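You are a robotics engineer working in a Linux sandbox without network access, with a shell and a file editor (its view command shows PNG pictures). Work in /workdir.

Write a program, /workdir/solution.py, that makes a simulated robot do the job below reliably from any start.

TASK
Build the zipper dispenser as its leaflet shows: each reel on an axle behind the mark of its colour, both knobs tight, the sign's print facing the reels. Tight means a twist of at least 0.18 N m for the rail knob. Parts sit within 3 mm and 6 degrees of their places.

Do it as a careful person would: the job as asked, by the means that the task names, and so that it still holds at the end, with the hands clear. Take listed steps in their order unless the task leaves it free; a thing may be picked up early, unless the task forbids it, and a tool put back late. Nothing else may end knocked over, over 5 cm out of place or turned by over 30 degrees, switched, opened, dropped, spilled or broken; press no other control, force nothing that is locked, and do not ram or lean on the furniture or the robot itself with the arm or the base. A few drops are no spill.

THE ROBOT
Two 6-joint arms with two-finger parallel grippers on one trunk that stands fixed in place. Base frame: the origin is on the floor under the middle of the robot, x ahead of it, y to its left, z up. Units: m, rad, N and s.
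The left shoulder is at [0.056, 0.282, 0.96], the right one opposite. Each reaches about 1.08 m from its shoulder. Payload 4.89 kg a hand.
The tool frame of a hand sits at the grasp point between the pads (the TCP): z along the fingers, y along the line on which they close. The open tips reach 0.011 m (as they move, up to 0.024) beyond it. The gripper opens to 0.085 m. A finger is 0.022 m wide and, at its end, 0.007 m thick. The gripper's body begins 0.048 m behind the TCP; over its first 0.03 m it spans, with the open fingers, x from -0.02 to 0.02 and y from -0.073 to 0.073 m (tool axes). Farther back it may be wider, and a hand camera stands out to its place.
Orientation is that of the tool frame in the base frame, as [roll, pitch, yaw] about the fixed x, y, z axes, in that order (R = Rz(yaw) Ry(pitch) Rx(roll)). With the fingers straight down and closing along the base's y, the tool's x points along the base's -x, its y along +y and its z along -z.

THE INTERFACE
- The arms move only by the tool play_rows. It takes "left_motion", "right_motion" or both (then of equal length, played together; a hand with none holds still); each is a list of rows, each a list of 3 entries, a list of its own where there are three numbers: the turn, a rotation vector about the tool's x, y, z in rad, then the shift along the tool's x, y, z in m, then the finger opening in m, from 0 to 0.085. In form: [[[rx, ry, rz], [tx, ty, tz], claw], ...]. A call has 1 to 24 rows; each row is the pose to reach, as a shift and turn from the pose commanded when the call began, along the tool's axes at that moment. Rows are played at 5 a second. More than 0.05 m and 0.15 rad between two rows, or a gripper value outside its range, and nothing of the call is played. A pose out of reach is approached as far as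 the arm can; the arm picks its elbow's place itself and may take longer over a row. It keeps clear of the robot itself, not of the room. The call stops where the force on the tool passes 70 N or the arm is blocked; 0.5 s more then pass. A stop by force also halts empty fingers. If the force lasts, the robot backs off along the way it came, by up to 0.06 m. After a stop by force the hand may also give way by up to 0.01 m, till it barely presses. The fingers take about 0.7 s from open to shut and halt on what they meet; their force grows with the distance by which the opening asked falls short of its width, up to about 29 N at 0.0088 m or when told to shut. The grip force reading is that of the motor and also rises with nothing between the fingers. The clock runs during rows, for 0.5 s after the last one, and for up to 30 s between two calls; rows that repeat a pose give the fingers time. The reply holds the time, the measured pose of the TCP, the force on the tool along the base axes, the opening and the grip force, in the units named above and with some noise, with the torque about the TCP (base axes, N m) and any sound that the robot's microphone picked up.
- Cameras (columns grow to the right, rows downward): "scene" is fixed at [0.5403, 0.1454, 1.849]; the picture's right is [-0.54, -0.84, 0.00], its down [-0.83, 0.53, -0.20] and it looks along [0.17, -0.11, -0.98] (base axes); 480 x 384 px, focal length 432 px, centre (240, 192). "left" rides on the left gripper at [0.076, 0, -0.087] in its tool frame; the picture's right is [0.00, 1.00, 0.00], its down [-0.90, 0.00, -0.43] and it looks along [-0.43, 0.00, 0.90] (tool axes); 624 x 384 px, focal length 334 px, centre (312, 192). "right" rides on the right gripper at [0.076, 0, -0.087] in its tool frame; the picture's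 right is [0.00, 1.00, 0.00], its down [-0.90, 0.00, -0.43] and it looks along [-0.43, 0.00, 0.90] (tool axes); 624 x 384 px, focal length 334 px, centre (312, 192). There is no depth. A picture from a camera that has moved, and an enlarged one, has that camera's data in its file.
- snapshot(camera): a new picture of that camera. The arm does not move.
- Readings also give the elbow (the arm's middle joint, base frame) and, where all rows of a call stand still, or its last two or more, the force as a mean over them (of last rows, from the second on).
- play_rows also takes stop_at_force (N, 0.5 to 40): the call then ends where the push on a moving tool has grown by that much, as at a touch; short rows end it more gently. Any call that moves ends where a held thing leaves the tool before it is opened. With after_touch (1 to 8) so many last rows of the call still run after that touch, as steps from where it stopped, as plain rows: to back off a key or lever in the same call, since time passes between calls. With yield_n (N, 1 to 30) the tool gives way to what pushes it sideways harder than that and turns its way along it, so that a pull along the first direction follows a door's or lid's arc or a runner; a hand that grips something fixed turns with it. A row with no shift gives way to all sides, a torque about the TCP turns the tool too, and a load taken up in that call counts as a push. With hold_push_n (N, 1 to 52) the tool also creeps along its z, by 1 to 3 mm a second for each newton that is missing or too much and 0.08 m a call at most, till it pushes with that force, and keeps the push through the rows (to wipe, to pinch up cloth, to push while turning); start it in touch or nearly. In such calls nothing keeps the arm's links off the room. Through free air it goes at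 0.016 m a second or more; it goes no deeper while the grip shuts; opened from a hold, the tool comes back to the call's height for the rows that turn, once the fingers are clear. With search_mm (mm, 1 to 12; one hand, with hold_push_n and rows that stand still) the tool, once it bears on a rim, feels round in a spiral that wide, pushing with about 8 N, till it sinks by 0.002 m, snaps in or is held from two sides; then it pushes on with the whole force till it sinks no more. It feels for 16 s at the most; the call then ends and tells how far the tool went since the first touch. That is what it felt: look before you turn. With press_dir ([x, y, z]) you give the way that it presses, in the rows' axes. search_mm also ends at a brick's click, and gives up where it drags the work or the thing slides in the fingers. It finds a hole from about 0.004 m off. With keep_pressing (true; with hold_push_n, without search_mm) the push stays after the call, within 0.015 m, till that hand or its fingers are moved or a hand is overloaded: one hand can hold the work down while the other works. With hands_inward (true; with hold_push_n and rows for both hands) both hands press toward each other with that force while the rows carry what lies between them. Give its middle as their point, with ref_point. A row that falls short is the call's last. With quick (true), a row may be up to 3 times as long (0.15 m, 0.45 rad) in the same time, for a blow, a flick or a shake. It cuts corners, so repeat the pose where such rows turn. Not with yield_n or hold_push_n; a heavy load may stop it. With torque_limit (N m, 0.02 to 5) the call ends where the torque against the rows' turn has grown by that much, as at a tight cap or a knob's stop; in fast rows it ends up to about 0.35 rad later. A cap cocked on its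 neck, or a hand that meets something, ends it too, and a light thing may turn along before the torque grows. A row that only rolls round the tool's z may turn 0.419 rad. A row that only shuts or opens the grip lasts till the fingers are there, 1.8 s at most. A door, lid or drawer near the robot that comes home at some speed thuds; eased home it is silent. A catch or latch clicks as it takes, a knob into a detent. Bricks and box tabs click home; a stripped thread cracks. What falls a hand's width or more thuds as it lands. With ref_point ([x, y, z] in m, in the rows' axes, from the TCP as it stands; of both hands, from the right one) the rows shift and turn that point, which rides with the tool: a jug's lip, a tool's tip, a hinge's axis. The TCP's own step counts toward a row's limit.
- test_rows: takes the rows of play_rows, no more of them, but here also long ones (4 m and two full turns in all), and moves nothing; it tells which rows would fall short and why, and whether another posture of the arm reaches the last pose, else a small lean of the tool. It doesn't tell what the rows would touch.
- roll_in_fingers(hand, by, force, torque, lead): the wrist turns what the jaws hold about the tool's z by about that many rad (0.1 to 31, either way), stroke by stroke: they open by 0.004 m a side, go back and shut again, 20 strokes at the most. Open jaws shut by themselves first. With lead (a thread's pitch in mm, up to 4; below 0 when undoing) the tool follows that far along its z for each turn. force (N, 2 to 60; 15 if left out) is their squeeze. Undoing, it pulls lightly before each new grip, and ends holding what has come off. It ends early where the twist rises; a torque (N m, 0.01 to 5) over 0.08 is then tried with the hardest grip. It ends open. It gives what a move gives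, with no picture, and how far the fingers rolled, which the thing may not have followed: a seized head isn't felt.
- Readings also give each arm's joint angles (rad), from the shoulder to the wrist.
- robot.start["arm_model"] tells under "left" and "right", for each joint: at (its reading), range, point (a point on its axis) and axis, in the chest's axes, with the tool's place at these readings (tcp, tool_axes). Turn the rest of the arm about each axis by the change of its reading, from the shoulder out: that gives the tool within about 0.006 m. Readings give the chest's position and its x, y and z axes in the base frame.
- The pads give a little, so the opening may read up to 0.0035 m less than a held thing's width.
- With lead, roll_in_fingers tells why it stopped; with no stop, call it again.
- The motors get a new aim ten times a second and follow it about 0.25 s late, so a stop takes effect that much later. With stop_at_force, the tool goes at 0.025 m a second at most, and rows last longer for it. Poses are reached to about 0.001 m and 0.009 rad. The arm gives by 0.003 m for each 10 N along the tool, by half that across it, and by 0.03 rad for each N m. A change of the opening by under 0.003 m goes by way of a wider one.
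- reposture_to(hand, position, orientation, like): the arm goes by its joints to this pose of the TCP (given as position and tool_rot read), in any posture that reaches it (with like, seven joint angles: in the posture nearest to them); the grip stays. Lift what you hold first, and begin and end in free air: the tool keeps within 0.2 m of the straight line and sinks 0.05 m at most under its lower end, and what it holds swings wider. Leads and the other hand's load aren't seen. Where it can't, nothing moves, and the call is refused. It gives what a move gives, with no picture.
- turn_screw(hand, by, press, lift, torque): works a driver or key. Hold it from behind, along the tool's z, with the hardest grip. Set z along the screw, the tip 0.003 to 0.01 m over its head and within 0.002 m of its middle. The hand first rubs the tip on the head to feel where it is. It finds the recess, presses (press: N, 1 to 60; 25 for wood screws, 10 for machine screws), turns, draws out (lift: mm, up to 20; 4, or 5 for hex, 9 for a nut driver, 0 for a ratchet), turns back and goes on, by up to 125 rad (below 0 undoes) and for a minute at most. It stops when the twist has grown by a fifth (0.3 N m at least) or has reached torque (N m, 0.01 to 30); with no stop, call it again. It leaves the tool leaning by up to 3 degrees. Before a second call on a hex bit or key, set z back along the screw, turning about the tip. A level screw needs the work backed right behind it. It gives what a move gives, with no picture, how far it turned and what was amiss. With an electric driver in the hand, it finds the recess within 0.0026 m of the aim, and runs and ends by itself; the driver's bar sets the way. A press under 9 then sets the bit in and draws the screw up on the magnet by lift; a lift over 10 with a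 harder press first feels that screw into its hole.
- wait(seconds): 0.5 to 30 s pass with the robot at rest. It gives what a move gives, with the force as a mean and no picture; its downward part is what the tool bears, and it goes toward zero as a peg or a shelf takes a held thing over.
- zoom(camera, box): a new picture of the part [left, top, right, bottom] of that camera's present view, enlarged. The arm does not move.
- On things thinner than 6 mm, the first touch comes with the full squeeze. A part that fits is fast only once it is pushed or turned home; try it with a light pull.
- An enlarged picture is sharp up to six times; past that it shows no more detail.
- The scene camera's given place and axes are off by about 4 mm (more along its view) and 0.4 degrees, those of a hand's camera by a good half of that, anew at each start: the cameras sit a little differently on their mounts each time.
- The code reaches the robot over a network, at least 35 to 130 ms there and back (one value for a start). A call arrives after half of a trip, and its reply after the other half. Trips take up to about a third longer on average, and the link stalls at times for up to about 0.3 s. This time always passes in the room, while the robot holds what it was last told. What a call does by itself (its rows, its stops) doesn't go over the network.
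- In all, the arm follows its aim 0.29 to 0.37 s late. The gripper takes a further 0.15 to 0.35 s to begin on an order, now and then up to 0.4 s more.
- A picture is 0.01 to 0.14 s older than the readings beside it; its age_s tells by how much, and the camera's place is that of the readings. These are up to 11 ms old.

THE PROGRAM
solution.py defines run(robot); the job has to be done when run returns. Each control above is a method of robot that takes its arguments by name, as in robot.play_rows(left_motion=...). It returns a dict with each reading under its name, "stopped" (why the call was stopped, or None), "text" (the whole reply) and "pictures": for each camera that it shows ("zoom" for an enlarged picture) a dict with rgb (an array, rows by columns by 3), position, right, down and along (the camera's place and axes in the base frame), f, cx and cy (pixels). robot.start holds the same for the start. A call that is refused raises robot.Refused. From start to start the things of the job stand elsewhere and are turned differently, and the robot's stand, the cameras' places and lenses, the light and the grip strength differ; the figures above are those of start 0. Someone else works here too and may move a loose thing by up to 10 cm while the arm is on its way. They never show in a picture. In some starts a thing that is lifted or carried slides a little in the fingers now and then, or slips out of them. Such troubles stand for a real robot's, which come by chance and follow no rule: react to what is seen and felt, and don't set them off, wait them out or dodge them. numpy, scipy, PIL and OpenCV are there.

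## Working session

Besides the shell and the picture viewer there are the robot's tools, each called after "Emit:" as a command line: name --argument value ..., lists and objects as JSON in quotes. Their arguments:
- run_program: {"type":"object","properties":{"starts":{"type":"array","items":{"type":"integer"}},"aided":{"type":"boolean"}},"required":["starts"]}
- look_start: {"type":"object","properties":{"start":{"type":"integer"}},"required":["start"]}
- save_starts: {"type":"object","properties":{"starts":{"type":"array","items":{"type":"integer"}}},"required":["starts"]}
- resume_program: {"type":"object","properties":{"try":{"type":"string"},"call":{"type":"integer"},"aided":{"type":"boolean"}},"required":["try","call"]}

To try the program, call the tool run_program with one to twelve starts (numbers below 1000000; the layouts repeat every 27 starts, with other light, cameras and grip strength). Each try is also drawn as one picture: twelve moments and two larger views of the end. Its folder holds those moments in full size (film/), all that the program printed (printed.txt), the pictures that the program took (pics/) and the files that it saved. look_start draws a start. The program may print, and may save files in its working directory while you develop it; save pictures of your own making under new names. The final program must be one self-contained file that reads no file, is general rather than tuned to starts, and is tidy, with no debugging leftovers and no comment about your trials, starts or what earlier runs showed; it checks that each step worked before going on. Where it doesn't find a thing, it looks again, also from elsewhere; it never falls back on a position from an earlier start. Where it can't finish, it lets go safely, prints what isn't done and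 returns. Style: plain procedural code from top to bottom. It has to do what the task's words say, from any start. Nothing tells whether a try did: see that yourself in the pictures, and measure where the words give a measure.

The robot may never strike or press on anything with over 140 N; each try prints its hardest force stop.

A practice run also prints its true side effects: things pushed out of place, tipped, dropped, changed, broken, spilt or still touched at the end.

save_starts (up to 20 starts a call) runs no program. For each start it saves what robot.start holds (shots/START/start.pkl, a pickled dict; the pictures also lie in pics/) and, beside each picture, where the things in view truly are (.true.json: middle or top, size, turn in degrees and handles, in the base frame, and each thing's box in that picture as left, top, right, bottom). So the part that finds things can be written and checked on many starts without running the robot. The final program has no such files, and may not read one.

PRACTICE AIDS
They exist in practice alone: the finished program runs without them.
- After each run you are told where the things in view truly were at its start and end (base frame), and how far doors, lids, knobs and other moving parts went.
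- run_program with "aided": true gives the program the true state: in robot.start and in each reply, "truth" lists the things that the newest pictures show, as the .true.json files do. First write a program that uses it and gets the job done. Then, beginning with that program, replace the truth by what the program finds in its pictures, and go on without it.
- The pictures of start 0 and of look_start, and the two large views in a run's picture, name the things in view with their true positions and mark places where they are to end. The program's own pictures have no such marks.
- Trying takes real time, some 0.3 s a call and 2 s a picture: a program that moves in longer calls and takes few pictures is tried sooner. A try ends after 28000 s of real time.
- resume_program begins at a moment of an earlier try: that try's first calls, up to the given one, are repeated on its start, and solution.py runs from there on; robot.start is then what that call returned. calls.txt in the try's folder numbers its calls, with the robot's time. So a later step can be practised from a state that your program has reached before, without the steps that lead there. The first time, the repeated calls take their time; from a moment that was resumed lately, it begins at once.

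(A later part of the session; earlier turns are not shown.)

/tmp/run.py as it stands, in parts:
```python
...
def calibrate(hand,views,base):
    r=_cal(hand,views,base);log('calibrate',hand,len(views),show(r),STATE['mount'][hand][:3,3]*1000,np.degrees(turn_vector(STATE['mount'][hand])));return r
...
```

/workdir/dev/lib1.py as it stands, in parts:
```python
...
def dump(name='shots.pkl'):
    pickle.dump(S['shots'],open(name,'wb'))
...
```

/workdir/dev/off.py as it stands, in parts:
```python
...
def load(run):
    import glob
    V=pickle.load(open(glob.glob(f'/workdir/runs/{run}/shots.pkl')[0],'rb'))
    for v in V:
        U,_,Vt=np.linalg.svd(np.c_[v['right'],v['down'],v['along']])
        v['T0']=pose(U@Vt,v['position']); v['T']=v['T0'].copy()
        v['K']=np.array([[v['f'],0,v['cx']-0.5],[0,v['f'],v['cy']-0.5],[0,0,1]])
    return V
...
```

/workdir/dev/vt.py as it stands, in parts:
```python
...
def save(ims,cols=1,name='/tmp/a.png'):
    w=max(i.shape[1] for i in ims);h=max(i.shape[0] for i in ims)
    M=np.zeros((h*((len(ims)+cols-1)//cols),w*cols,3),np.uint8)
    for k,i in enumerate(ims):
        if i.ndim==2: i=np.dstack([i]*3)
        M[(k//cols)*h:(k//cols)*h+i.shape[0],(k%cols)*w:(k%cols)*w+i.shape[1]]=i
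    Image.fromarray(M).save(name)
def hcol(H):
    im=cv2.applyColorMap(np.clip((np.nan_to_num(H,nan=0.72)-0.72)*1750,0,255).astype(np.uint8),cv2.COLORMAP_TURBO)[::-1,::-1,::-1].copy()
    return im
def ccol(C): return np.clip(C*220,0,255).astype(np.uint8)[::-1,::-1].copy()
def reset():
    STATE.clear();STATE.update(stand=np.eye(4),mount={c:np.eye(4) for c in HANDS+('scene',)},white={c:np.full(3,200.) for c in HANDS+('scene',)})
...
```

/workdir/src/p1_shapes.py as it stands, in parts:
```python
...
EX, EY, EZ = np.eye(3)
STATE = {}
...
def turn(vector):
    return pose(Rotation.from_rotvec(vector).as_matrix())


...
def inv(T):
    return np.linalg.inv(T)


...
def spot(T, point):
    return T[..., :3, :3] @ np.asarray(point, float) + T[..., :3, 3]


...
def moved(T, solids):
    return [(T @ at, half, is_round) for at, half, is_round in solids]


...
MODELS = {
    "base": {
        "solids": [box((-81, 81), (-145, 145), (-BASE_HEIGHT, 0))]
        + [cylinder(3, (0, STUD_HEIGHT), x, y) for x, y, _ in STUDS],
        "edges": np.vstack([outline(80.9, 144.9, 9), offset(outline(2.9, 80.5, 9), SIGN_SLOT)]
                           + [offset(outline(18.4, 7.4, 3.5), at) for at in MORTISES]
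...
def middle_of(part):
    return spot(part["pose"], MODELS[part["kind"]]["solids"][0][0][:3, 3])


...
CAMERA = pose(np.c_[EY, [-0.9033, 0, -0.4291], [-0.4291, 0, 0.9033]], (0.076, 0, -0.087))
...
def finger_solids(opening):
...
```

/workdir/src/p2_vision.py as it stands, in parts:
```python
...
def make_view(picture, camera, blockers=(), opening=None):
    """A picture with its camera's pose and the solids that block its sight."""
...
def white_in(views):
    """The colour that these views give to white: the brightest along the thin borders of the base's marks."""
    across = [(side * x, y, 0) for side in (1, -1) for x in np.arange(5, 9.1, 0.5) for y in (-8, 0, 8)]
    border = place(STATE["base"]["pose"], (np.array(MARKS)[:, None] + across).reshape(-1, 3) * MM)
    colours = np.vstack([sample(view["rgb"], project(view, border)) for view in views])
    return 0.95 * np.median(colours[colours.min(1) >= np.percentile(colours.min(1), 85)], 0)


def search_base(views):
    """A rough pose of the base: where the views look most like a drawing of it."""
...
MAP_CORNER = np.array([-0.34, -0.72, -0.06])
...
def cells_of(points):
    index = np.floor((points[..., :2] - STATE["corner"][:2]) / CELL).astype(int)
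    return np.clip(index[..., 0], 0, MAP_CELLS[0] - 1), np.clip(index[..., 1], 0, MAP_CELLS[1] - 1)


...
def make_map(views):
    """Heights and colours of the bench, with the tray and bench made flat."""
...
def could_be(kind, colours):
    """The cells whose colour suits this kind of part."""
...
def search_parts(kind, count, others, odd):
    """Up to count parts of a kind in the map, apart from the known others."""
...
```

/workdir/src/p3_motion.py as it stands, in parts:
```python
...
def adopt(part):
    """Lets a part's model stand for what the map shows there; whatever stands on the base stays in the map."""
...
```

View /tmp/ends1.png

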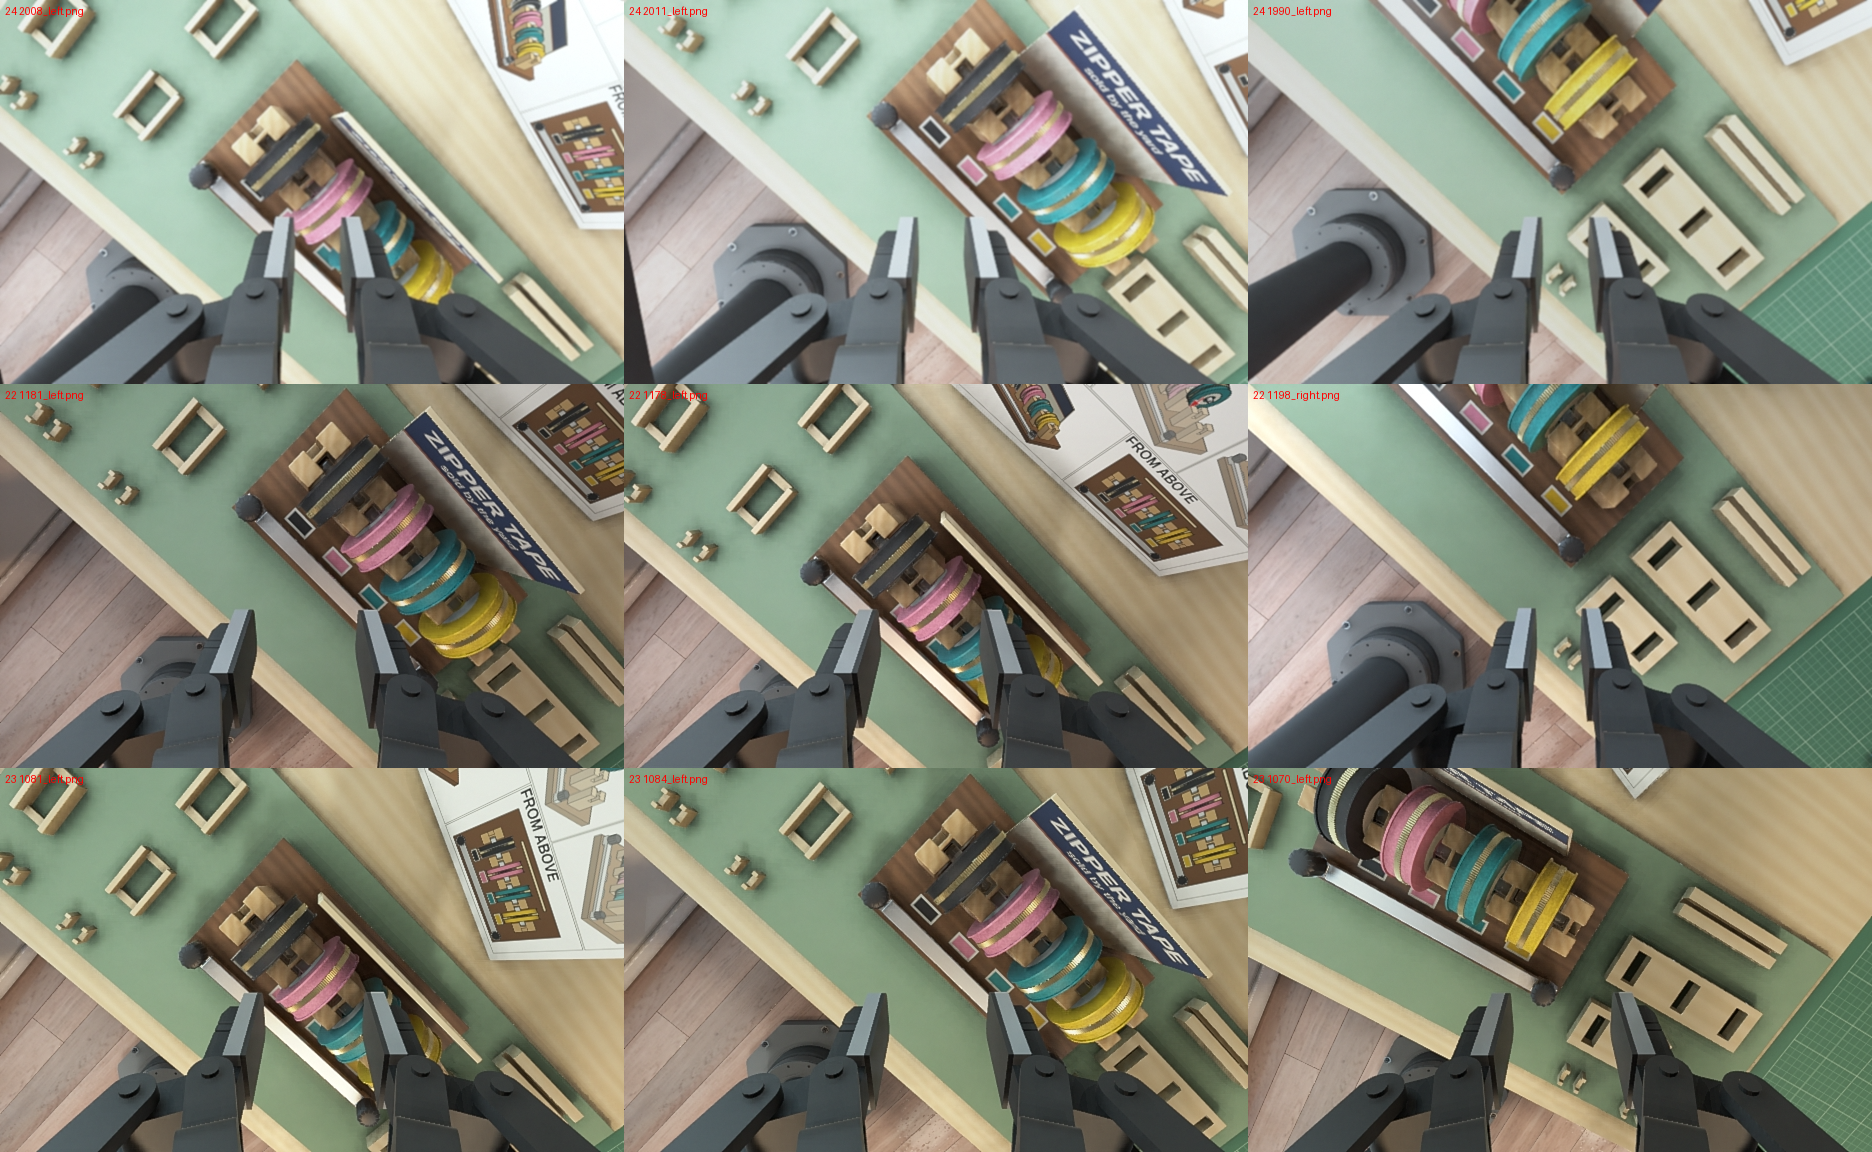

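View /tmp/ends.png

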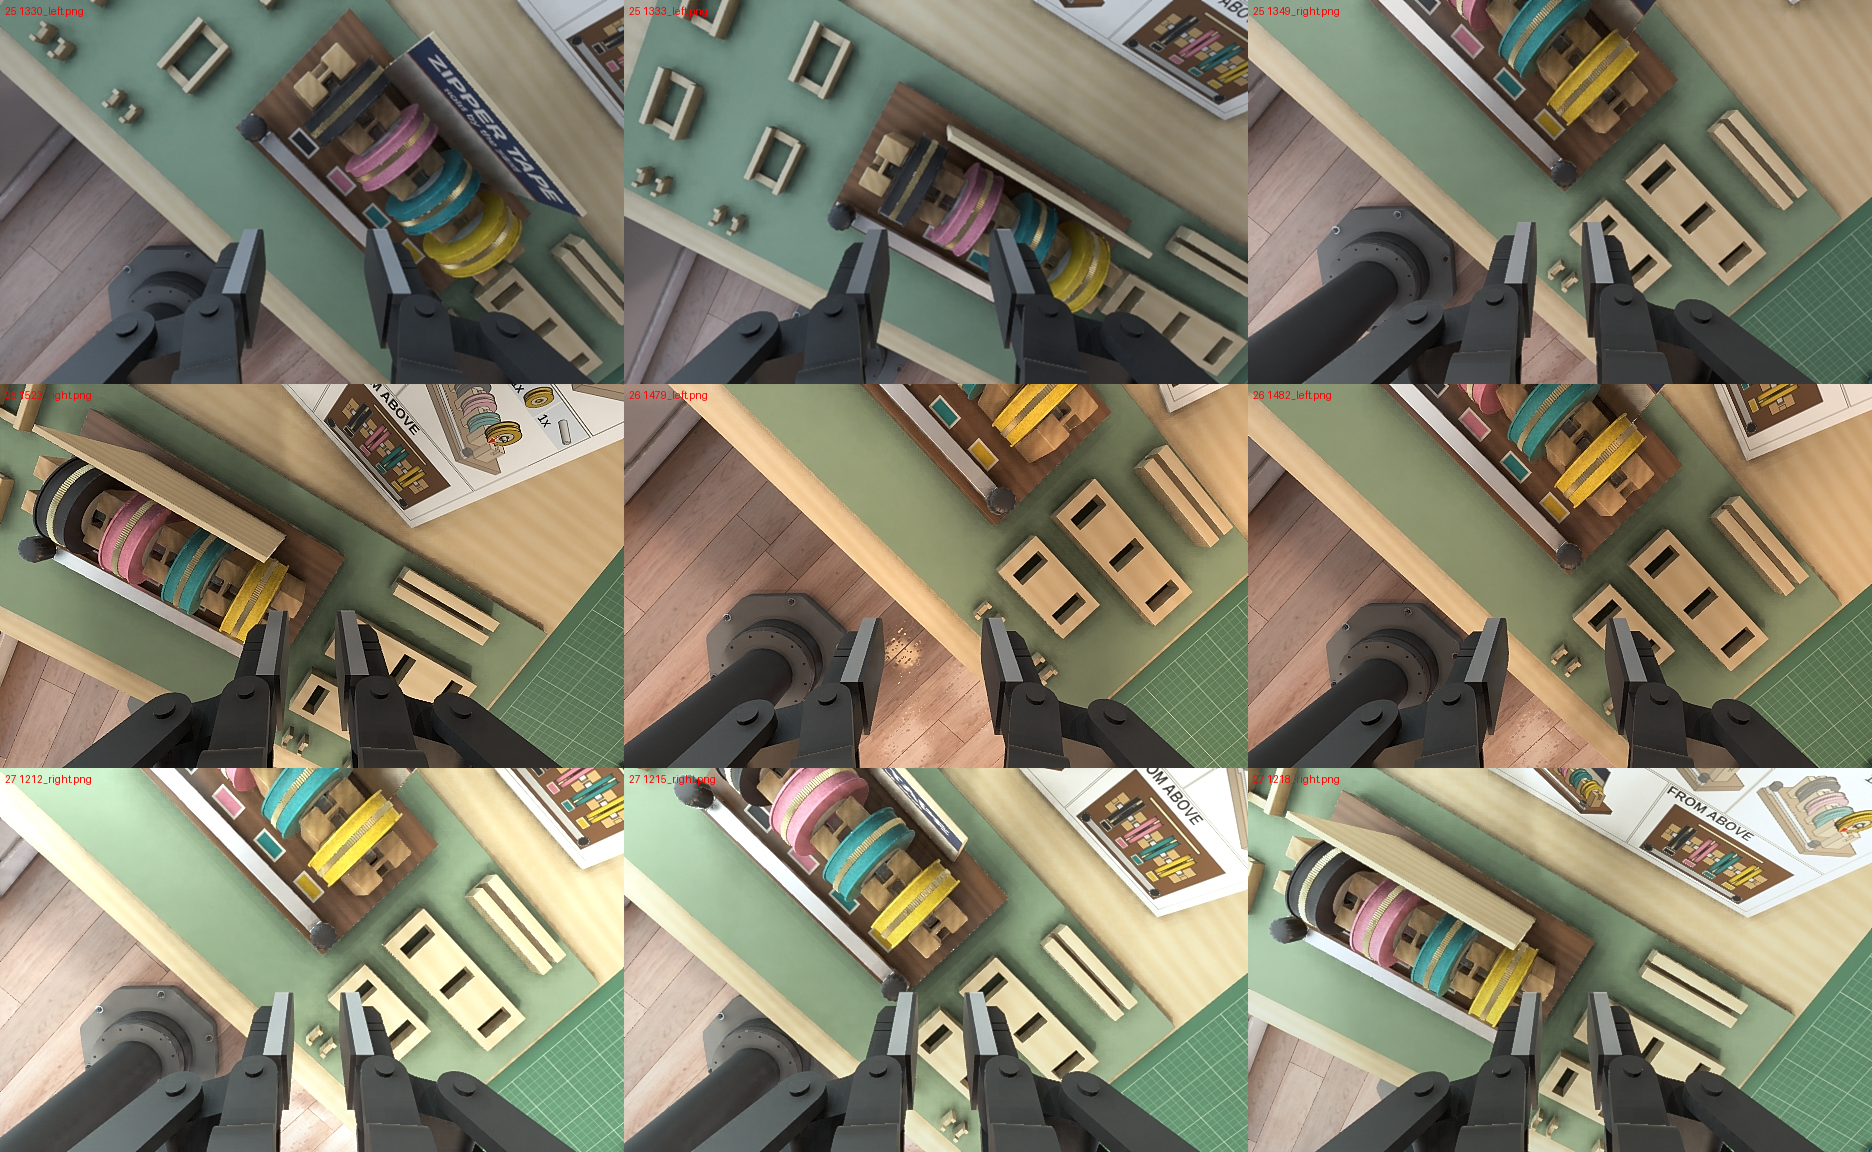

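```bash
cd /workdir; for p in "22 1270 1316" "25 1870 1912" "26 1925 1968"; do set -- $p; echo == $1; awk -v a=$2 -v b=$3 '$2>=a && $2<=b {printf "%s:%s:%s ", $1,$2,substr($4,1,4)}' runs/033_start$1/calls.txt; echo; done; grep -h "get out of the way" runs/0*/log.txt runs/0*/printed.txt | head -20; ls runs/033_start25/pics | head -8; cat runs/033_start25/pics/1330_left.json
```

```text
== 22
613:1273.0:play 614:1273.1:zoom 615:1273.8:test 616:1278.8:play 617:1280.5:play 618:1280.7:zoom 619:1281.0:test 620:1284.7:play 621:1286.4:play 622:1287.5:play 623:1292.6:play 624:1294.6:play 625:1296.3:play 626:1298.6:play 627:1298.9:test 628:1302.8:play 629:1303.2:test 630:1306.5:play 631:1306.6:zoom 632:1307.0:test 633:1312.1:play 634:1313.0:play 635:1313.1:zoom 636:1313.7:test 
== 25
936:1873.3:play 937:1876.4:play 938:1876.5:zoom 939:1878.2:play 940:1879.3:play 941:1884.5:play 942:1887.0:play 943:1888.7:play 944:1891.2:play 945:1896.3:test 946:1900.6:play 947:1900.8:test 948:1905.9:play 949:1908.4:play 950:1910.1:play 951:1912.0:play 
== 26
1012:1928.1:play 1013:1929.7:play 1014:1929.8:zoom 1015:1931.1:play 1016:1932.3:play 1017:1937.5:play 1018:1940.0:play 1019:1941.8:play 1020:1944.4:play 1021:1949.8:test 1022:1953.6:play 1023:1954.7:test 1024:1959.9:play 1025:1965.0:play 1026:1966.8:play 
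[676 t=669 real=1324] TROUBLE the right arm can't get out of the way
[681 t=669 real=1326] TROUBLE the right arm can't get out of the way
[686 t=669 real=1329] TROUBLE the right arm can't get out of the way
[429 t=343 real=907] TROUBLE the right arm can't get out of the way
[434 t=343 real=910] TROUBLE the right arm can't get out of the way
[439 t=343 real=912] TROUBLE the right arm can't get out of the way
[444 t=343 real=914] TROUBLE the right arm can't get out of the way
[685 t=1145 real=1692] TROUBLE the left arm can't get out of the way
[690 t=1145 real=1694] TROUBLE the left arm can't get out of the way
[695 t=1145 real=1696] TROUBLE the left arm can't get out of the way
[700 t=1145 real=1698] TROUBLE the left arm can't get out of the way
[705 t=1145 real=1700] TROUBLE the left arm can't get out of the way
[498 t=444 real=1012] TROUBLE the right arm can't get out of the way
[503 t=444 real=1014] TROUBLE the right arm can't get out of the way
[508 t=444 real=1016] TROUBLE the right arm can't get out of the way
[513 t=444 real=1018] TROUBLE the right arm can't get out of the way
[2355 t=3158 real=4451] TROUBLE the left arm can't get out of the way
[2360 t=3158 real=4454] TROUBLE the left arm can't get out of the way
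[1786 t=2476 real=3790] TROUBLE the left arm can't get out of the way
[968 t=1786 real=2071] TROUBLE the left arm can't get out of the way
000_left.json
000_left.png
000_right.json
000_right.png
000_scene.json
000_scene.png
003_zoom.json
003_zoom.png
{"position": [0.7736, 0.1138, 1.1216], "right": [0.7079, -0.7063, 0.01], "down": [-0.6948, -0.6937, 0.1899], "along": [-0.1273, -0.1414, -0.9817], "f": 334.1, "cx": 312.0, "cy": 192.0, "age_s": 0.028}
```

```bash
cd /workdir; awk '($2>=1485 && $2<=1600) || ($2>=1790 && $2<=1900) || ($2>=2080 && $2<=2150) {printf "%s:%s:%s ", $1,$2,substr($4,1,4)}' runs/033_start24/calls.txt; echo; cat > dev/between.py <<'E'
import sys,glob,os,json,numpy as np
from PIL import Image,ImageDraw
run=sys.argv[1];spans=[tuple(map(float,a.split('-'))) for a in sys.argv[2:]]
zs=[l.split() for l in open(f'/workdir/runs/{run}/calls.txt') if l.split()[-1]=='zoom']
fs=sorted(glob.glob(f'/workdir/runs/{run}/pics/*_zoom.png'),key=lambda f:int(os.path.basename(f).split('_')[0]))
sel=[(z,f) for z,f in zip(zs,fs) if any(a<=float(z[1])<=b for a,b in spans)]
W,H,C=400,246,5
M=Image.new('RGB',(W*C,H*((len(sel)+C-1)//C)))
for k,(z,f) in enumerate(sel):
    im=Image.open(f).convert('RGB').resize((W,H));ImageDraw.Draw(im).text((5,5),f'{z[0]} {z[1]}s',fill=(255,0,0));M.paste(im,(W*(k%C),H*(k//C)))
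M.save('/tmp/a.png')
E
python3 dev/between.py 033_start24 1487-1590 1700-1895 2050-2150
```

```text
857:1487.0:play 858:1487.1:zoom 859:1487.2:zoom 860:1487.4:test 861:1492.6:play 862:1495.7:play 863:1496.0:test 864:1498.5:play 865:1498.6:zoom 866:1498.9:test 867:1502.1:play 868:1502.1:zoom 869:1506.9:test 870:1507.0:test 871:1507.2:test 872:1507.3:test 873:1507.4:test 874:1507.5:test 875:1507.7:test 876:1507.8:test 877:1507.9:test 878:1508.1:test 879:1508.2:test 880:1508.3:test 881:1508.5:test 882:1508.6:test 883:1508.7:test 884:1508.9:test 885:1509.0:test 886:1509.1:test 887:1509.3:test 888:1509.4:test 889:1509.7:test 890:1509.8:test 891:1510.0:test 892:1515.1:play 893:1517.2:play 894:1517.3:zoom 895:1523.7:test 896:1527.0:play 897:1527.1:zoom 898:1527.4:test 899:1530.8:play 900:1530.8:zoom 901:1535.4:test 902:1535.6:test 903:1535.7:test 904:1535.8:test 905:1536.0:test 906:1536.1:test 907:1536.2:test 908:1536.4:test 909:1536.5:test 910:1536.7:test 911:1536.8:test 912:1536.9:test 913:1537.1:test 914:1537.2:test 915:1537.3:test 916:1537.5:test 917:1542.2:play 918:1542.3:zoom 919:1548.8:test 920:1552.8:play 921:1552.8:zoom 922:1553.2:test 923:1557.9:play 924:1558.0:zoom 925:1562.8:test 926:1566.0:play 927:1566.0:zoom 928:1573.5:test 929:1578.6:play 930:1582.0:play 931:1584.0:play 932:1585.3:play 933:1585.7:test 934:1590.9:play 935:1593.2:play 936:1593.3:snap 937:1593.5:test 938:1595.4:play 939:1595.5:snap 940:1595.7:test 941:1597.6:play 942:1597.7:snap 943:1597.9:test 1155:1810.1:test 1156:1814.1:play 1157:1814.1:zoom 1158:1814.7:test 1159:1819.8:play 1160:1821.3:play 1161:1821.4:zoom 1162:1826.2:test 1163:1830.3:play 1164:1830.4:zoom 1165:1838.0:test 1166:1840.7:play 1167:1840.8:zoom 1168:1841.1:test 1169:1844.3:play 1170:1844.3:zoom 1171:1849.4:test 1172:1854.5:play 1173:1856.1:play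 1174:1856.1:zoom 1175:1863.7:test 1176:1866.4:play 1177:1866.5:zoom 1178:1866.9:test 1179:1870.8:play 1180:1870.9:zoom 1181:1875.8:test 1182:1880.9:play 1183:1881.0:zoom 1184:1888.2:test 1185:1893.3:play 1186:1894.6:play 1187:1896.0:play 1188:1896.3:test 1397:2081.3:play 1398:2081.4:snap 1399:2081.6:test 1400:2083.6:play 1401:2083.6:snap 1402:2083.8:test 1403:2085.8:play 1404:2085.8:snap 1405:2086.1:test 1406:2087.8:play 1407:2087.8:snap 1408:2088.1:test 1409:2092.4:play 1410:2122.5:test 1411:2125.2:play 1412:2125.3:zoom 1413:2125.6:test 1414:2129.2:play 1415:2129.2:zoom 1416:2134.2:play 1417:2134.4:test 1418:2136.7:play 1419:2136.8:zoom 1420:2137.9:play 1421:2141.6:play 1422:2143.6:play 1423:2146.1:play 1424:2146.2:zoom 1425:2146.6:test 1426:2149.9:play 1427:2150.0:zoom 
```

View /tmp/a.png

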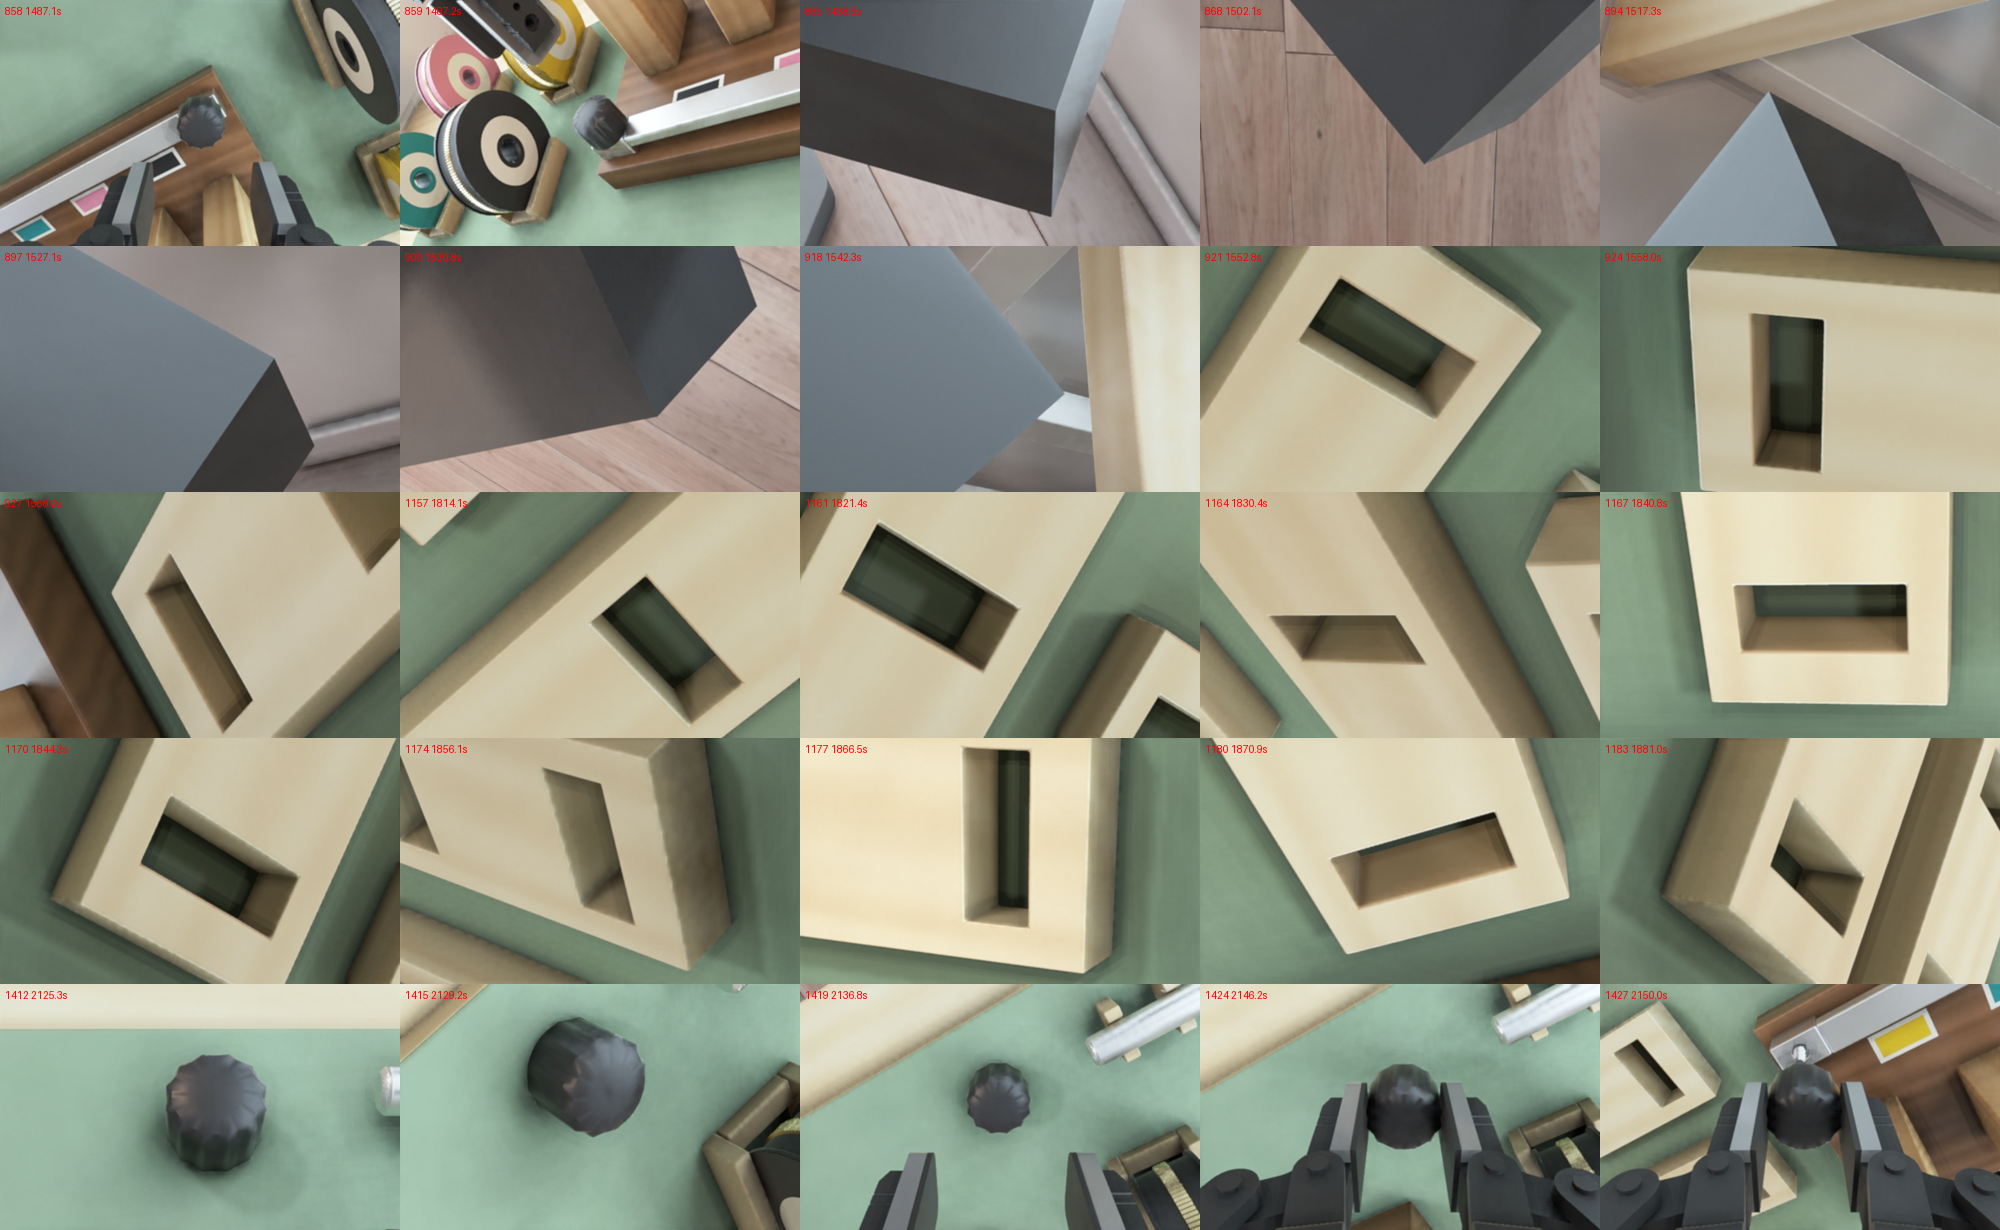

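```bash
cd /workdir; grep -n "^def " src/p2_vision.py; sed -n '/^def make_map/,$p' src/p2_vision.py
```

```text
7:def tones_of(rgb):
13:def make_view(picture, camera, blockers=(), opening=None):
23:def project(view, points):
28:def in_picture(view, pixels, border=3):
33:def sample(image, pixels):
39:def colour_at(views, points, others=()):
51:def hue(colour):
57:def visible_edges(part, view, others):
75:def match_edges(part, view, reach, others=()):
107:def edge_equations(part, view, reach, others, about):
115:def solve_edges(rows, miss, noise, tolerance, stiffness, pull):
125:def fit(part, views, reach=3 * MM, others=(), slack=(0.01,) * 3 + (0.2,) * 3, axes=np.eye(4), guess=None):
152:def matching_edges(part, view, others):
158:def improve(part, views, others, good, tries):
173:def refit(part, views, others, slack, axes=None, good=0.6):
187:def vouched(part, views, others):
196:def best_of(fits, views, others):
200:def edge_nearness(view, reach):
210:def scan(part, views, others, poses, shifts):
230:def on_anchor(view, anchor, others):
240:def calibrate(hand, views, base):
266:def white_in(views):
274:def search_base(views):
313:def clear_mask(view):
324:def stereo_depths(a, b):
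355:def cell_points(heights):
361:def cells_of(points):
366:def surface_points(pairs):
385:def stereo_heights(views):
404:def map_colours(views, heights):
418:def disc(radius):
423:def filled(heights):
429:def is_green(colours):
434:def hull_of(mask):
440:def make_map(views):
465:def top_of(solids, xy):
471:def resting_turns(kind, odd):
485:def could_be(kind, colours):
498:def stencil(kind, T):
515:def stencil_scores(kind, T, seeds, suits):
530:def nearest_views(views, point, count):
536:def guesses_for(kind, count, taken, odd):
571:def offness(part, target):
582:def at_any_heading(part, views, others):
590:def search_parts(kind, count, others, odd):
def make_map(views):
    """Heights and colours of the bench, with the tray and bench made flat."""
    seen = stereo_heights(views)
    base = STATE["base"]["pose"][:3, 3]
    tray = base[2] - BASE_HEIGHT * MM
    bench = np.median(seen[seen < tray - 3 * MM])
    heights, away = filled(seen)
    heights = cv2.medianBlur(heights, 3)
    x, y, _ = np.moveaxis(cell_points(heights), -1, 0)
    top = ndimage.binary_opening(np.abs(seen - bench) < 4 * MM, disc(0.012))
    behind = x > base[0] + 0.1
    past_edge = ~hull_of(top) & ~behind & (away > 0)
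    felt = is_green(map_colours(views, np.full_like(heights, tray)))
    heights = np.where(felt & (heights < tray + 0.03), np.minimum(heights, tray), heights)
    heights = np.where(past_edge, bench, np.maximum(heights, bench)).astype(np.float32)
    # What stands unseen at the back may be tall, and a wall may rise where the bench ends.
    unseen = np.where(behind, np.minimum(2.2 * np.maximum(away - 5 * MM, 0), bench + 0.3 - heights), 0)
    unseen[y > y[top].max() - 8 * MM] = 2.0
    return {"heights": heights, "unseen": unseen.astype(np.float32), "known": away < 3 * MM,
            "clutter": np.where((away == 0) | past_edge, heights, np.nan), "fringe": np.zeros_like(felt),
            "colours": map_colours(views, heights), "bench": bench, "tray": tray, "views": views}


# ----------------------------------------------------------- finding parts

def top_of(solids, xy):
    """The height of solids over points of the plane; -inf beside them."""
    high = np.c_[xy, np.full(len(xy), 2.0)]
    return 2.0 - 4.0 * first_hit(solids, high, high - 4.0 * EZ)


def resting_turns(kind, odd):
    """The usual or the odd ways a part may lie, before it is turned about the vertical."""
    tilts, rolls = {
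        "upright": (np.linspace(0, 180, 17), (0, 90)), "reel": ((0, 90), (0,)), "axle": ((0, 90), (0,)),
        "knob": ((0, 90), (0,)), "rail": ((0,), (0,)), "sign": ((0,), (0,))}[kind]
    if odd:
        aslant = range(15, 166, 15)
        tilts, rolls = {
            "upright": (aslant, (18, 36, 54, 72, 108, 126, 144, 162)), "rail": ((90, 180), (90,)),
            "sign": ((-90, -70, -30, 30, 70, 90), (90,))}.get(kind, (aslant, (0,)))
    return [turn(np.radians(tilt) * EX) @ turn(np.radians(roll) * EZ)
            for tilt, roll in itertools.product(tilts, rolls) if tilt or not roll]


def could_be(kind, colours):
    """The cells whose colour suits this kind of part."""
    r, g, b = np.moveaxis(colours, -1, 0)
    most, least = colours.max(-1), colours.min(-1)
    if kind == "upright":
        return (r > 1.04 * g) & (r > 1.25 * b)
    if kind == "knob":
        return (most < 0.42) & (most - least < 0.07)
    if kind in ("axle", "rail"):
        return (most > 0.38) & (most - least < 0.2 * most) & ~is_green(colours)
    return ~is_green(colours) | (kind == "sign")


def stencil(kind, T):
    """Cell offsets under a turned part with its heights there, and the same round it."""
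    solids = moved(T, MODELS[kind]["solids"])
    corners = skin(solids, 1.0)
    size = (np.abs(corners[:, :2]).max(0) / CELL).astype(int) + 7
    offsets = np.moveaxis(np.indices(2 * size + 1), 0, -1) - size
    top = top_of(solids, offsets.reshape(-1, 2) * CELL).reshape(offsets.shape[:2])
    away, nearest = ndimage.distance_transform_edt(np.isinf(top), return_indices=True)
    top = top[tuple(nearest)]
    under = (away == 0) & (top > cv2.dilate(top, np.ones((3, 3))) - 6 * MM)
    picks = []
    for mask, heights in ((under, top), ((away > 2.4) & (away < 3.6), top)):
        keep = np.random.default_rng(0).permutation(mask.sum())[:90]
        picks += [offsets[mask][keep], heights[mask][keep]]
    return picks + [corners[:, 2].min()]


def stencil_scores(kind, T, seeds, suits):
    """How well the turned part explains the map at each seed cell, and its height there."""
    heights, known = STATE["map"]["heights"], STATE["map"]["known"]
    under, top, around, rim, lowest = stencil(kind, T)
    row = (MAP_CELLS[1], 1)
    under, around = (((seeds @ row)[:, None] + cells @ row) % heights.size for cells in (under, around))
    heights, known, suits = heights.ravel(), known.ravel(), suits.ravel()
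    rest = heights[under] - top.astype(np.float32)
    z = np.sort(rest, 1)[:, len(top) // 2]
    tolerance = 4 * MM if kind == "upright" else 6 * MM
    fits = np.where(known[under], np.exp(-((rest - z[:, None]) / tolerance) ** 2), 0.5) * suits[under]
    apart = np.maximum((heights[around] < z[:, None] + rim - 7 * MM) | ~suits[around], 0.8 * ~known[around])
    return fits.mean(1) * apart.mean(1) * (z + lowest > STATE["map"]["bench"] - 7 * MM), z


def nearest_views(views, point, count):
    views = sorted(views, key=lambda view: np.linalg.norm(view["pose"][:2, 3] - point[:2]))[:3 * count]
    return [view for view in views if in_picture(view, project(view, point), 25)
            and np.isinf(first_hit(view["blockers"], point[None], view["pose"][:3, 3], 3 * MM)[0])][:count]


def guesses_for(kind, count, taken, odd):
    """The poses of a part that best explain the map, several for each likely place."""
    heights, suits = STATE["map"]["heights"], could_be(kind, STATE["map"]["colours"])
    points = cell_points(heights)
    suits &= gap_to(taken, points) > 3 * MM
    least = {"reel": 0.018, "sign": 0.06}.get(kind, 0.007)
    raised = suits & (heights > STATE["map"]["bench"] + least) & STATE["map"]["known"]
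    raised = ndimage.binary_opening(raised, np.ones((2, 2)))
    raised &= np.indices(raised.shape).sum(0) % 2 == 0
    seeds = np.argwhere(raised)
    seeds = seeds[seeds[:, 0] % 2 == 0] if kind in ("upright", "reel") else seeds
    centre = shift(-MODELS[kind]["solids"][0][0][:3, 3])
    step = {"rail": 2, "sign": 3}.get(kind, 10)
    best = []
    for rest in resting_turns(kind, odd):
        symmetric = MODELS[kind]["round"] and abs(rest[2, 2]) > 0.99
        for yaw in np.radians(np.arange(0, 1 if symmetric else 360 if kind == "upright" else 180, step)):
            T = turn(yaw * EZ) @ rest @ centre
            score, z = stencil_scores(kind, T, seeds, suits)
            for n in np.argsort(-score)[:40]:
                if score[n] > 0.25:
                    best.append((score[n], shift([*points[tuple(seeds[n])][:2], z[n]]) @ T))
    guesses, middles = [], np.zeros((0, 3))
    for score, T in sorted(best, key=lambda found: -found[0]):
        part = {"kind": kind, "pose": T, "likeness": score}
        near = [guesses[n] for n in np.nonzero(np.linalg.norm(middles - middle_of(part), axis=1) < 0.03)[0]]
        if len(near) < 8 and (not near or score > 0.6 * near[0]["likeness"]) and not any(
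                np.all(np.less(offness(part, g["pose"]), (6 * MM, 0.3))) for g in near):
            guesses.append(part)
            middles = np.vstack([middles, middle_of(part)])
        if len(guesses) >= 12 * count:
            break
    return guesses


def offness(part, target):
    """By how far and by what angle a part is off a pose, its symmetry aside."""
    model = MODELS[part["kind"]]
    same = target @ np.array(model["same"])
    if model["round"]:
        angles = np.arccos(np.clip(same[:, :3, 2] @ part["pose"][:3, 2], -1, 1))
    else:
        angles = angle(same, part["pose"])
    return distance(target, part["pose"]), angles.min()


def at_any_heading(part, views, others):
    """The best fit of a part that may be turned any way about the vertical, near its place."""
    poses = [nudged(part["pose"], np.r_[0, 0, 0, a * EZ], middle_of(part)) for a in np.radians(range(0, 360, 5))]
    shifts = np.array([(x, y, 0) for x in range(-24, 25, 2) for y in range(-24, 25, 2)]) * MM
    fits = [fit(dict(part, pose=T), views, 4 * MM, others) for T in scan(part, views[:4], others, poses, shifts)[:5]]
    return best_of(fits, views, others)


def search_parts(kind, count, others, odd):
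    """Up to count parts of a kind in the map, apart from the known others."""
    taken = [solid for part in others for solid in solids_of(part)]
    fitted, rescanned = [], []
    for guess in guesses_for(kind, count, taken, odd):
        guess["views"] = nearest_views(STATE["map"]["views"], middle_of(guess), 8)
        if guess["views"]:
            fitted.append(fit(guess, guess["views"], 4 * MM, taken, (0.004,) * 3 + (0.1,) * 3))
    fitted = [vouched(part, part["views"], taken) for part in fitted]
    # On a plain ground the map blurs a part's outline, and only the edges in the views tell its heading.
    for part in fitted:
        settled = rescanned + [rival for rival in fitted if rival["support"] > 0.5]
        if part["likeness"] > 0.45 and all(np.linalg.norm(middle_of(p) - middle_of(part)) > 0.04 for p in settled):
            rescanned += [part, at_any_heading(part, part["views"], taken)]
    # A part may stand in one of the holes in the base's slab.
    found, filled_up = [], [solid for part in others for solid in solids_of(part)[part["kind"] == "base":]]
    for part in sorted(fitted + rescanned[1::2], key=lambda p: -p["support"] - 0.3 * p["likeness"]):
        inside = place(part["pose"], 0.8 * skin(MODELS[kind]["solids"], 0.01))
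        if len(found) < count and (gap_to(filled_up, inside) < 2 * MM).mean() < 0.08:
            found.append(improve(part, part["views"], taken, 0.6, 30) if part["likeness"] > 0.6 else part)
            filled_up += solids_of(found[-1])
    return found
```

```bash
cd /workdir; cat > /tmp/d.py <<'E'
exec(open('/workdir/dev/vt.py').read())
run='033_start24';D=f'/workdir/runs/{run}'
fs=sorted(glob.glob(D+'/pics/*.json'),key=lambda f:int(os.path.basename(f).split('_')[0]))
def shot(f):
    d=json.load(open(f));d['rgb']=np.array(Image.open(f[:-4]+'png').convert('RGB'));return d
calls=[l.split() for l in open(D+'/calls.txt')]
pc=[c for c in calls if c[-1] in('zoom','snapshot')]
ps=[f for f in fs if not os.path.basename(f).startswith('000')]
print(len(pc),len(ps))
for c,f in list(zip(pc,ps))[:16]: print(c,os.path.basename(f),json.load(open(f))['position'])
last=None
for c,f in zip(pc,ps):
    if c[-1]=='snapshot':
        if last is None or float(c[1])-last>30: print('\nsurvey at',c[1],end=' ')
        last=float(c[1]);print(os.path.basename(f).split('_')[1][0],end='')
E
python3 /tmp/d.py
```

```text
498 498
['3', '6.7', 's', 'zoom'] 004_zoom.json [0.4496, 0.4146, 1.05]
['6', '9.9', 's', 'zoom'] 007_zoom.json [0.4484, 0.6266, 1.0505]
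['9', '14.8', 's', 'zoom'] 011_zoom.json [0.5746, 0.5412, 1.1008]
['13', '24.8', 's', 'zoom'] 016_zoom.json [0.4543, 0.5201, 1.0705]
['16', '28.4', 's', 'zoom'] 020_zoom.json [0.5531, 0.5907, 1.0908]
['19', '33.9', 's', 'zoom'] 024_zoom.json [0.5395, 0.3228, 1.0507]
['24', '40.9', 's', 'zoom'] 030_zoom.json [0.4665, 0.2574, 1.0492]
['27', '45.5', 's', 'zoom'] 033_zoom.json [0.6784, 0.257, 1.05]
['30', '49.7', 's', 'zoom'] 037_zoom.json [0.5929, 0.3844, 1.0991]
['34', '60.2', 's', 'zoom'] 042_zoom.json [0.6244, 0.3497, 1.0693]
['37', '62.9', 's', 'zoom'] 046_zoom.json [0.6428, 0.3622, 1.0894]
['40', '67.5', 's', 'zoom'] 050_zoom.json [0.4265, 0.4343, 1.0498]
['48', '101.1', 's', 'snapshot'] 060_left.json [0.8421, -0.0231, 1.1211]
['51', '103.4', 's', 'snapshot'] 063_left.json [0.9127, 0.0473, 1.1205]
['54', '106.0', 's', 'snapshot'] 067_left.json [0.9826, 0.119, 1.121]
['59', '118.1', 's', 'snapshot'] 073_left.json [1.0257, 0.2891, 1.1213]

survey at 101.1 llllllllllllllllllllllllllllllllllllllllllllllllllllllllllllllllllll
survey at 961.5 llllllllllllllllllllllllllllllllllllllllllllllllllllllllllllllllllll
survey at 1593.3 llllllllllllllllllllllllllllllllllllllllllllllllllllllllllllllllllll
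survey at 1903.8 llllllllllllllllllllllllllllllllllllllllllllllllllllllllllllllllllll
survey at 3076.3 llllllllllll
```

```bash
cd /workdir; cat > /tmp/d.py <<'E'
exec(open('/workdir/dev/vt.py').read())
run='033_start24';D=f'/workdir/runs/{run}'
fs=sorted(glob.glob(D+'/pics/*.json'),key=lambda f:int(os.path.basename(f).split('_')[0]))
def shot(f):
    d=json.load(open(f));d['rgb']=np.array(Image.open(f[:-4]+'png').convert('RGB'));return d
calls=[l.split() for l in open(D+'/calls.txt')]
pc=[c for c in calls if c[-1] in('zoom','snapshot')]
ps=[f for f in fs if not os.path.basename(f).startswith('000')]
reset()
def view(f,hand,w):
    d=shot(f);v=make_view(d,hand);T=v['given']@inv(CAMERA)
    return make_view(d,hand,moved(T,finger_solids(w)),w)
STATE['stand']=turn(np.radians(-44.3)*EZ)
own=[view(f,'left',0.085) for f in ps[:6]]
base={"kind": "base", "pose": search_base(own)[1], "model": dict(MODELS["base"])}
b=calibrate('left',own,base);print(b['support'],b['pose'])
STATE['base']=dict(base,pose=b['pose']);STATE['white']['left']=white_in(own)
STATE['corner']=b['pose'][:3,3]+MAP_CORNER
t0=float(sys.argv[1])
views=[view(f,'left',0.0) for c,f in zip(pc,ps) if c[-1]=='snapshot' and t0-1<float(c[1])<t0+220]
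STATE['parts']=[];STATE['placed']={};STATE['refuted']=[]
t=time.time();STATE['map']=make_map(views);print(time.time()-t)
adopt(STATE['base'])
knob=spot(STATE['stand'],(0.39,0.535,0.759));print('knob',knob,cells_of(knob[None]))
pickle.dump(STATE,open(f'/tmp/s{sys.argv[1]}.pkl','wb'))
for p in search_parts('knob',3,STATE['parts'],False): print(middle_of(p),p['support'],p['likeness'])
H=STATE['map']['heights'];C=STATE['map']['colours']
save([hcol(H),ccol(C),(could_be('knob',C)*255).astype(np.uint8)[::-1,::-1],(STATE['map']['known']*255).astype(np.uint8)[::-1,::-1]],2,f'/tmp/m{sys.argv[1]}.png')
E
python3 /tmp/d.py 961 > /tmp/o1 2>&1 & python3 /tmp/d.py 1593; wait; cat /tmp/o1
```

```text
0.82328653 [[ 1.  -0.   0.   0.8]
 [ 0.   1.   0.  -0.1]
 [-0.  -0.   1.   0.8]
 [ 0.   0.   0.   1. ]]
62.97194194793701
knob [0.7 0.1 0.8] (array([94]), array([448]))
[ 0.7 -0.3  0.8] 0.4442158467147127 0.48758554458618164
[ 0.8 -0.3  0.8] 0.31303025819332564 0.3966231346130371
[ 0.7 -0.3  0.8] 0.29012766490889247 0.42458996176719666
0.82328653 [[ 1.  -0.   0.   0.8]
 [ 0.   1.   0.  -0.1]
 [-0.  -0.   1.   0.8]
 [ 0.   0.   0.   1. ]]
64.6871566772461
knob [0.7 0.1 0.8] (array([94]), array([448]))
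[ 0.7 -0.4  0.8] 0.6498719018585881 0.5959151983261108
[ 0.8 -0.3  0.8] 0.2841040008678371 0.42712963133488063
[0.5 0.2 0.8] 0.17719492427664993 0.5625413434178221
```

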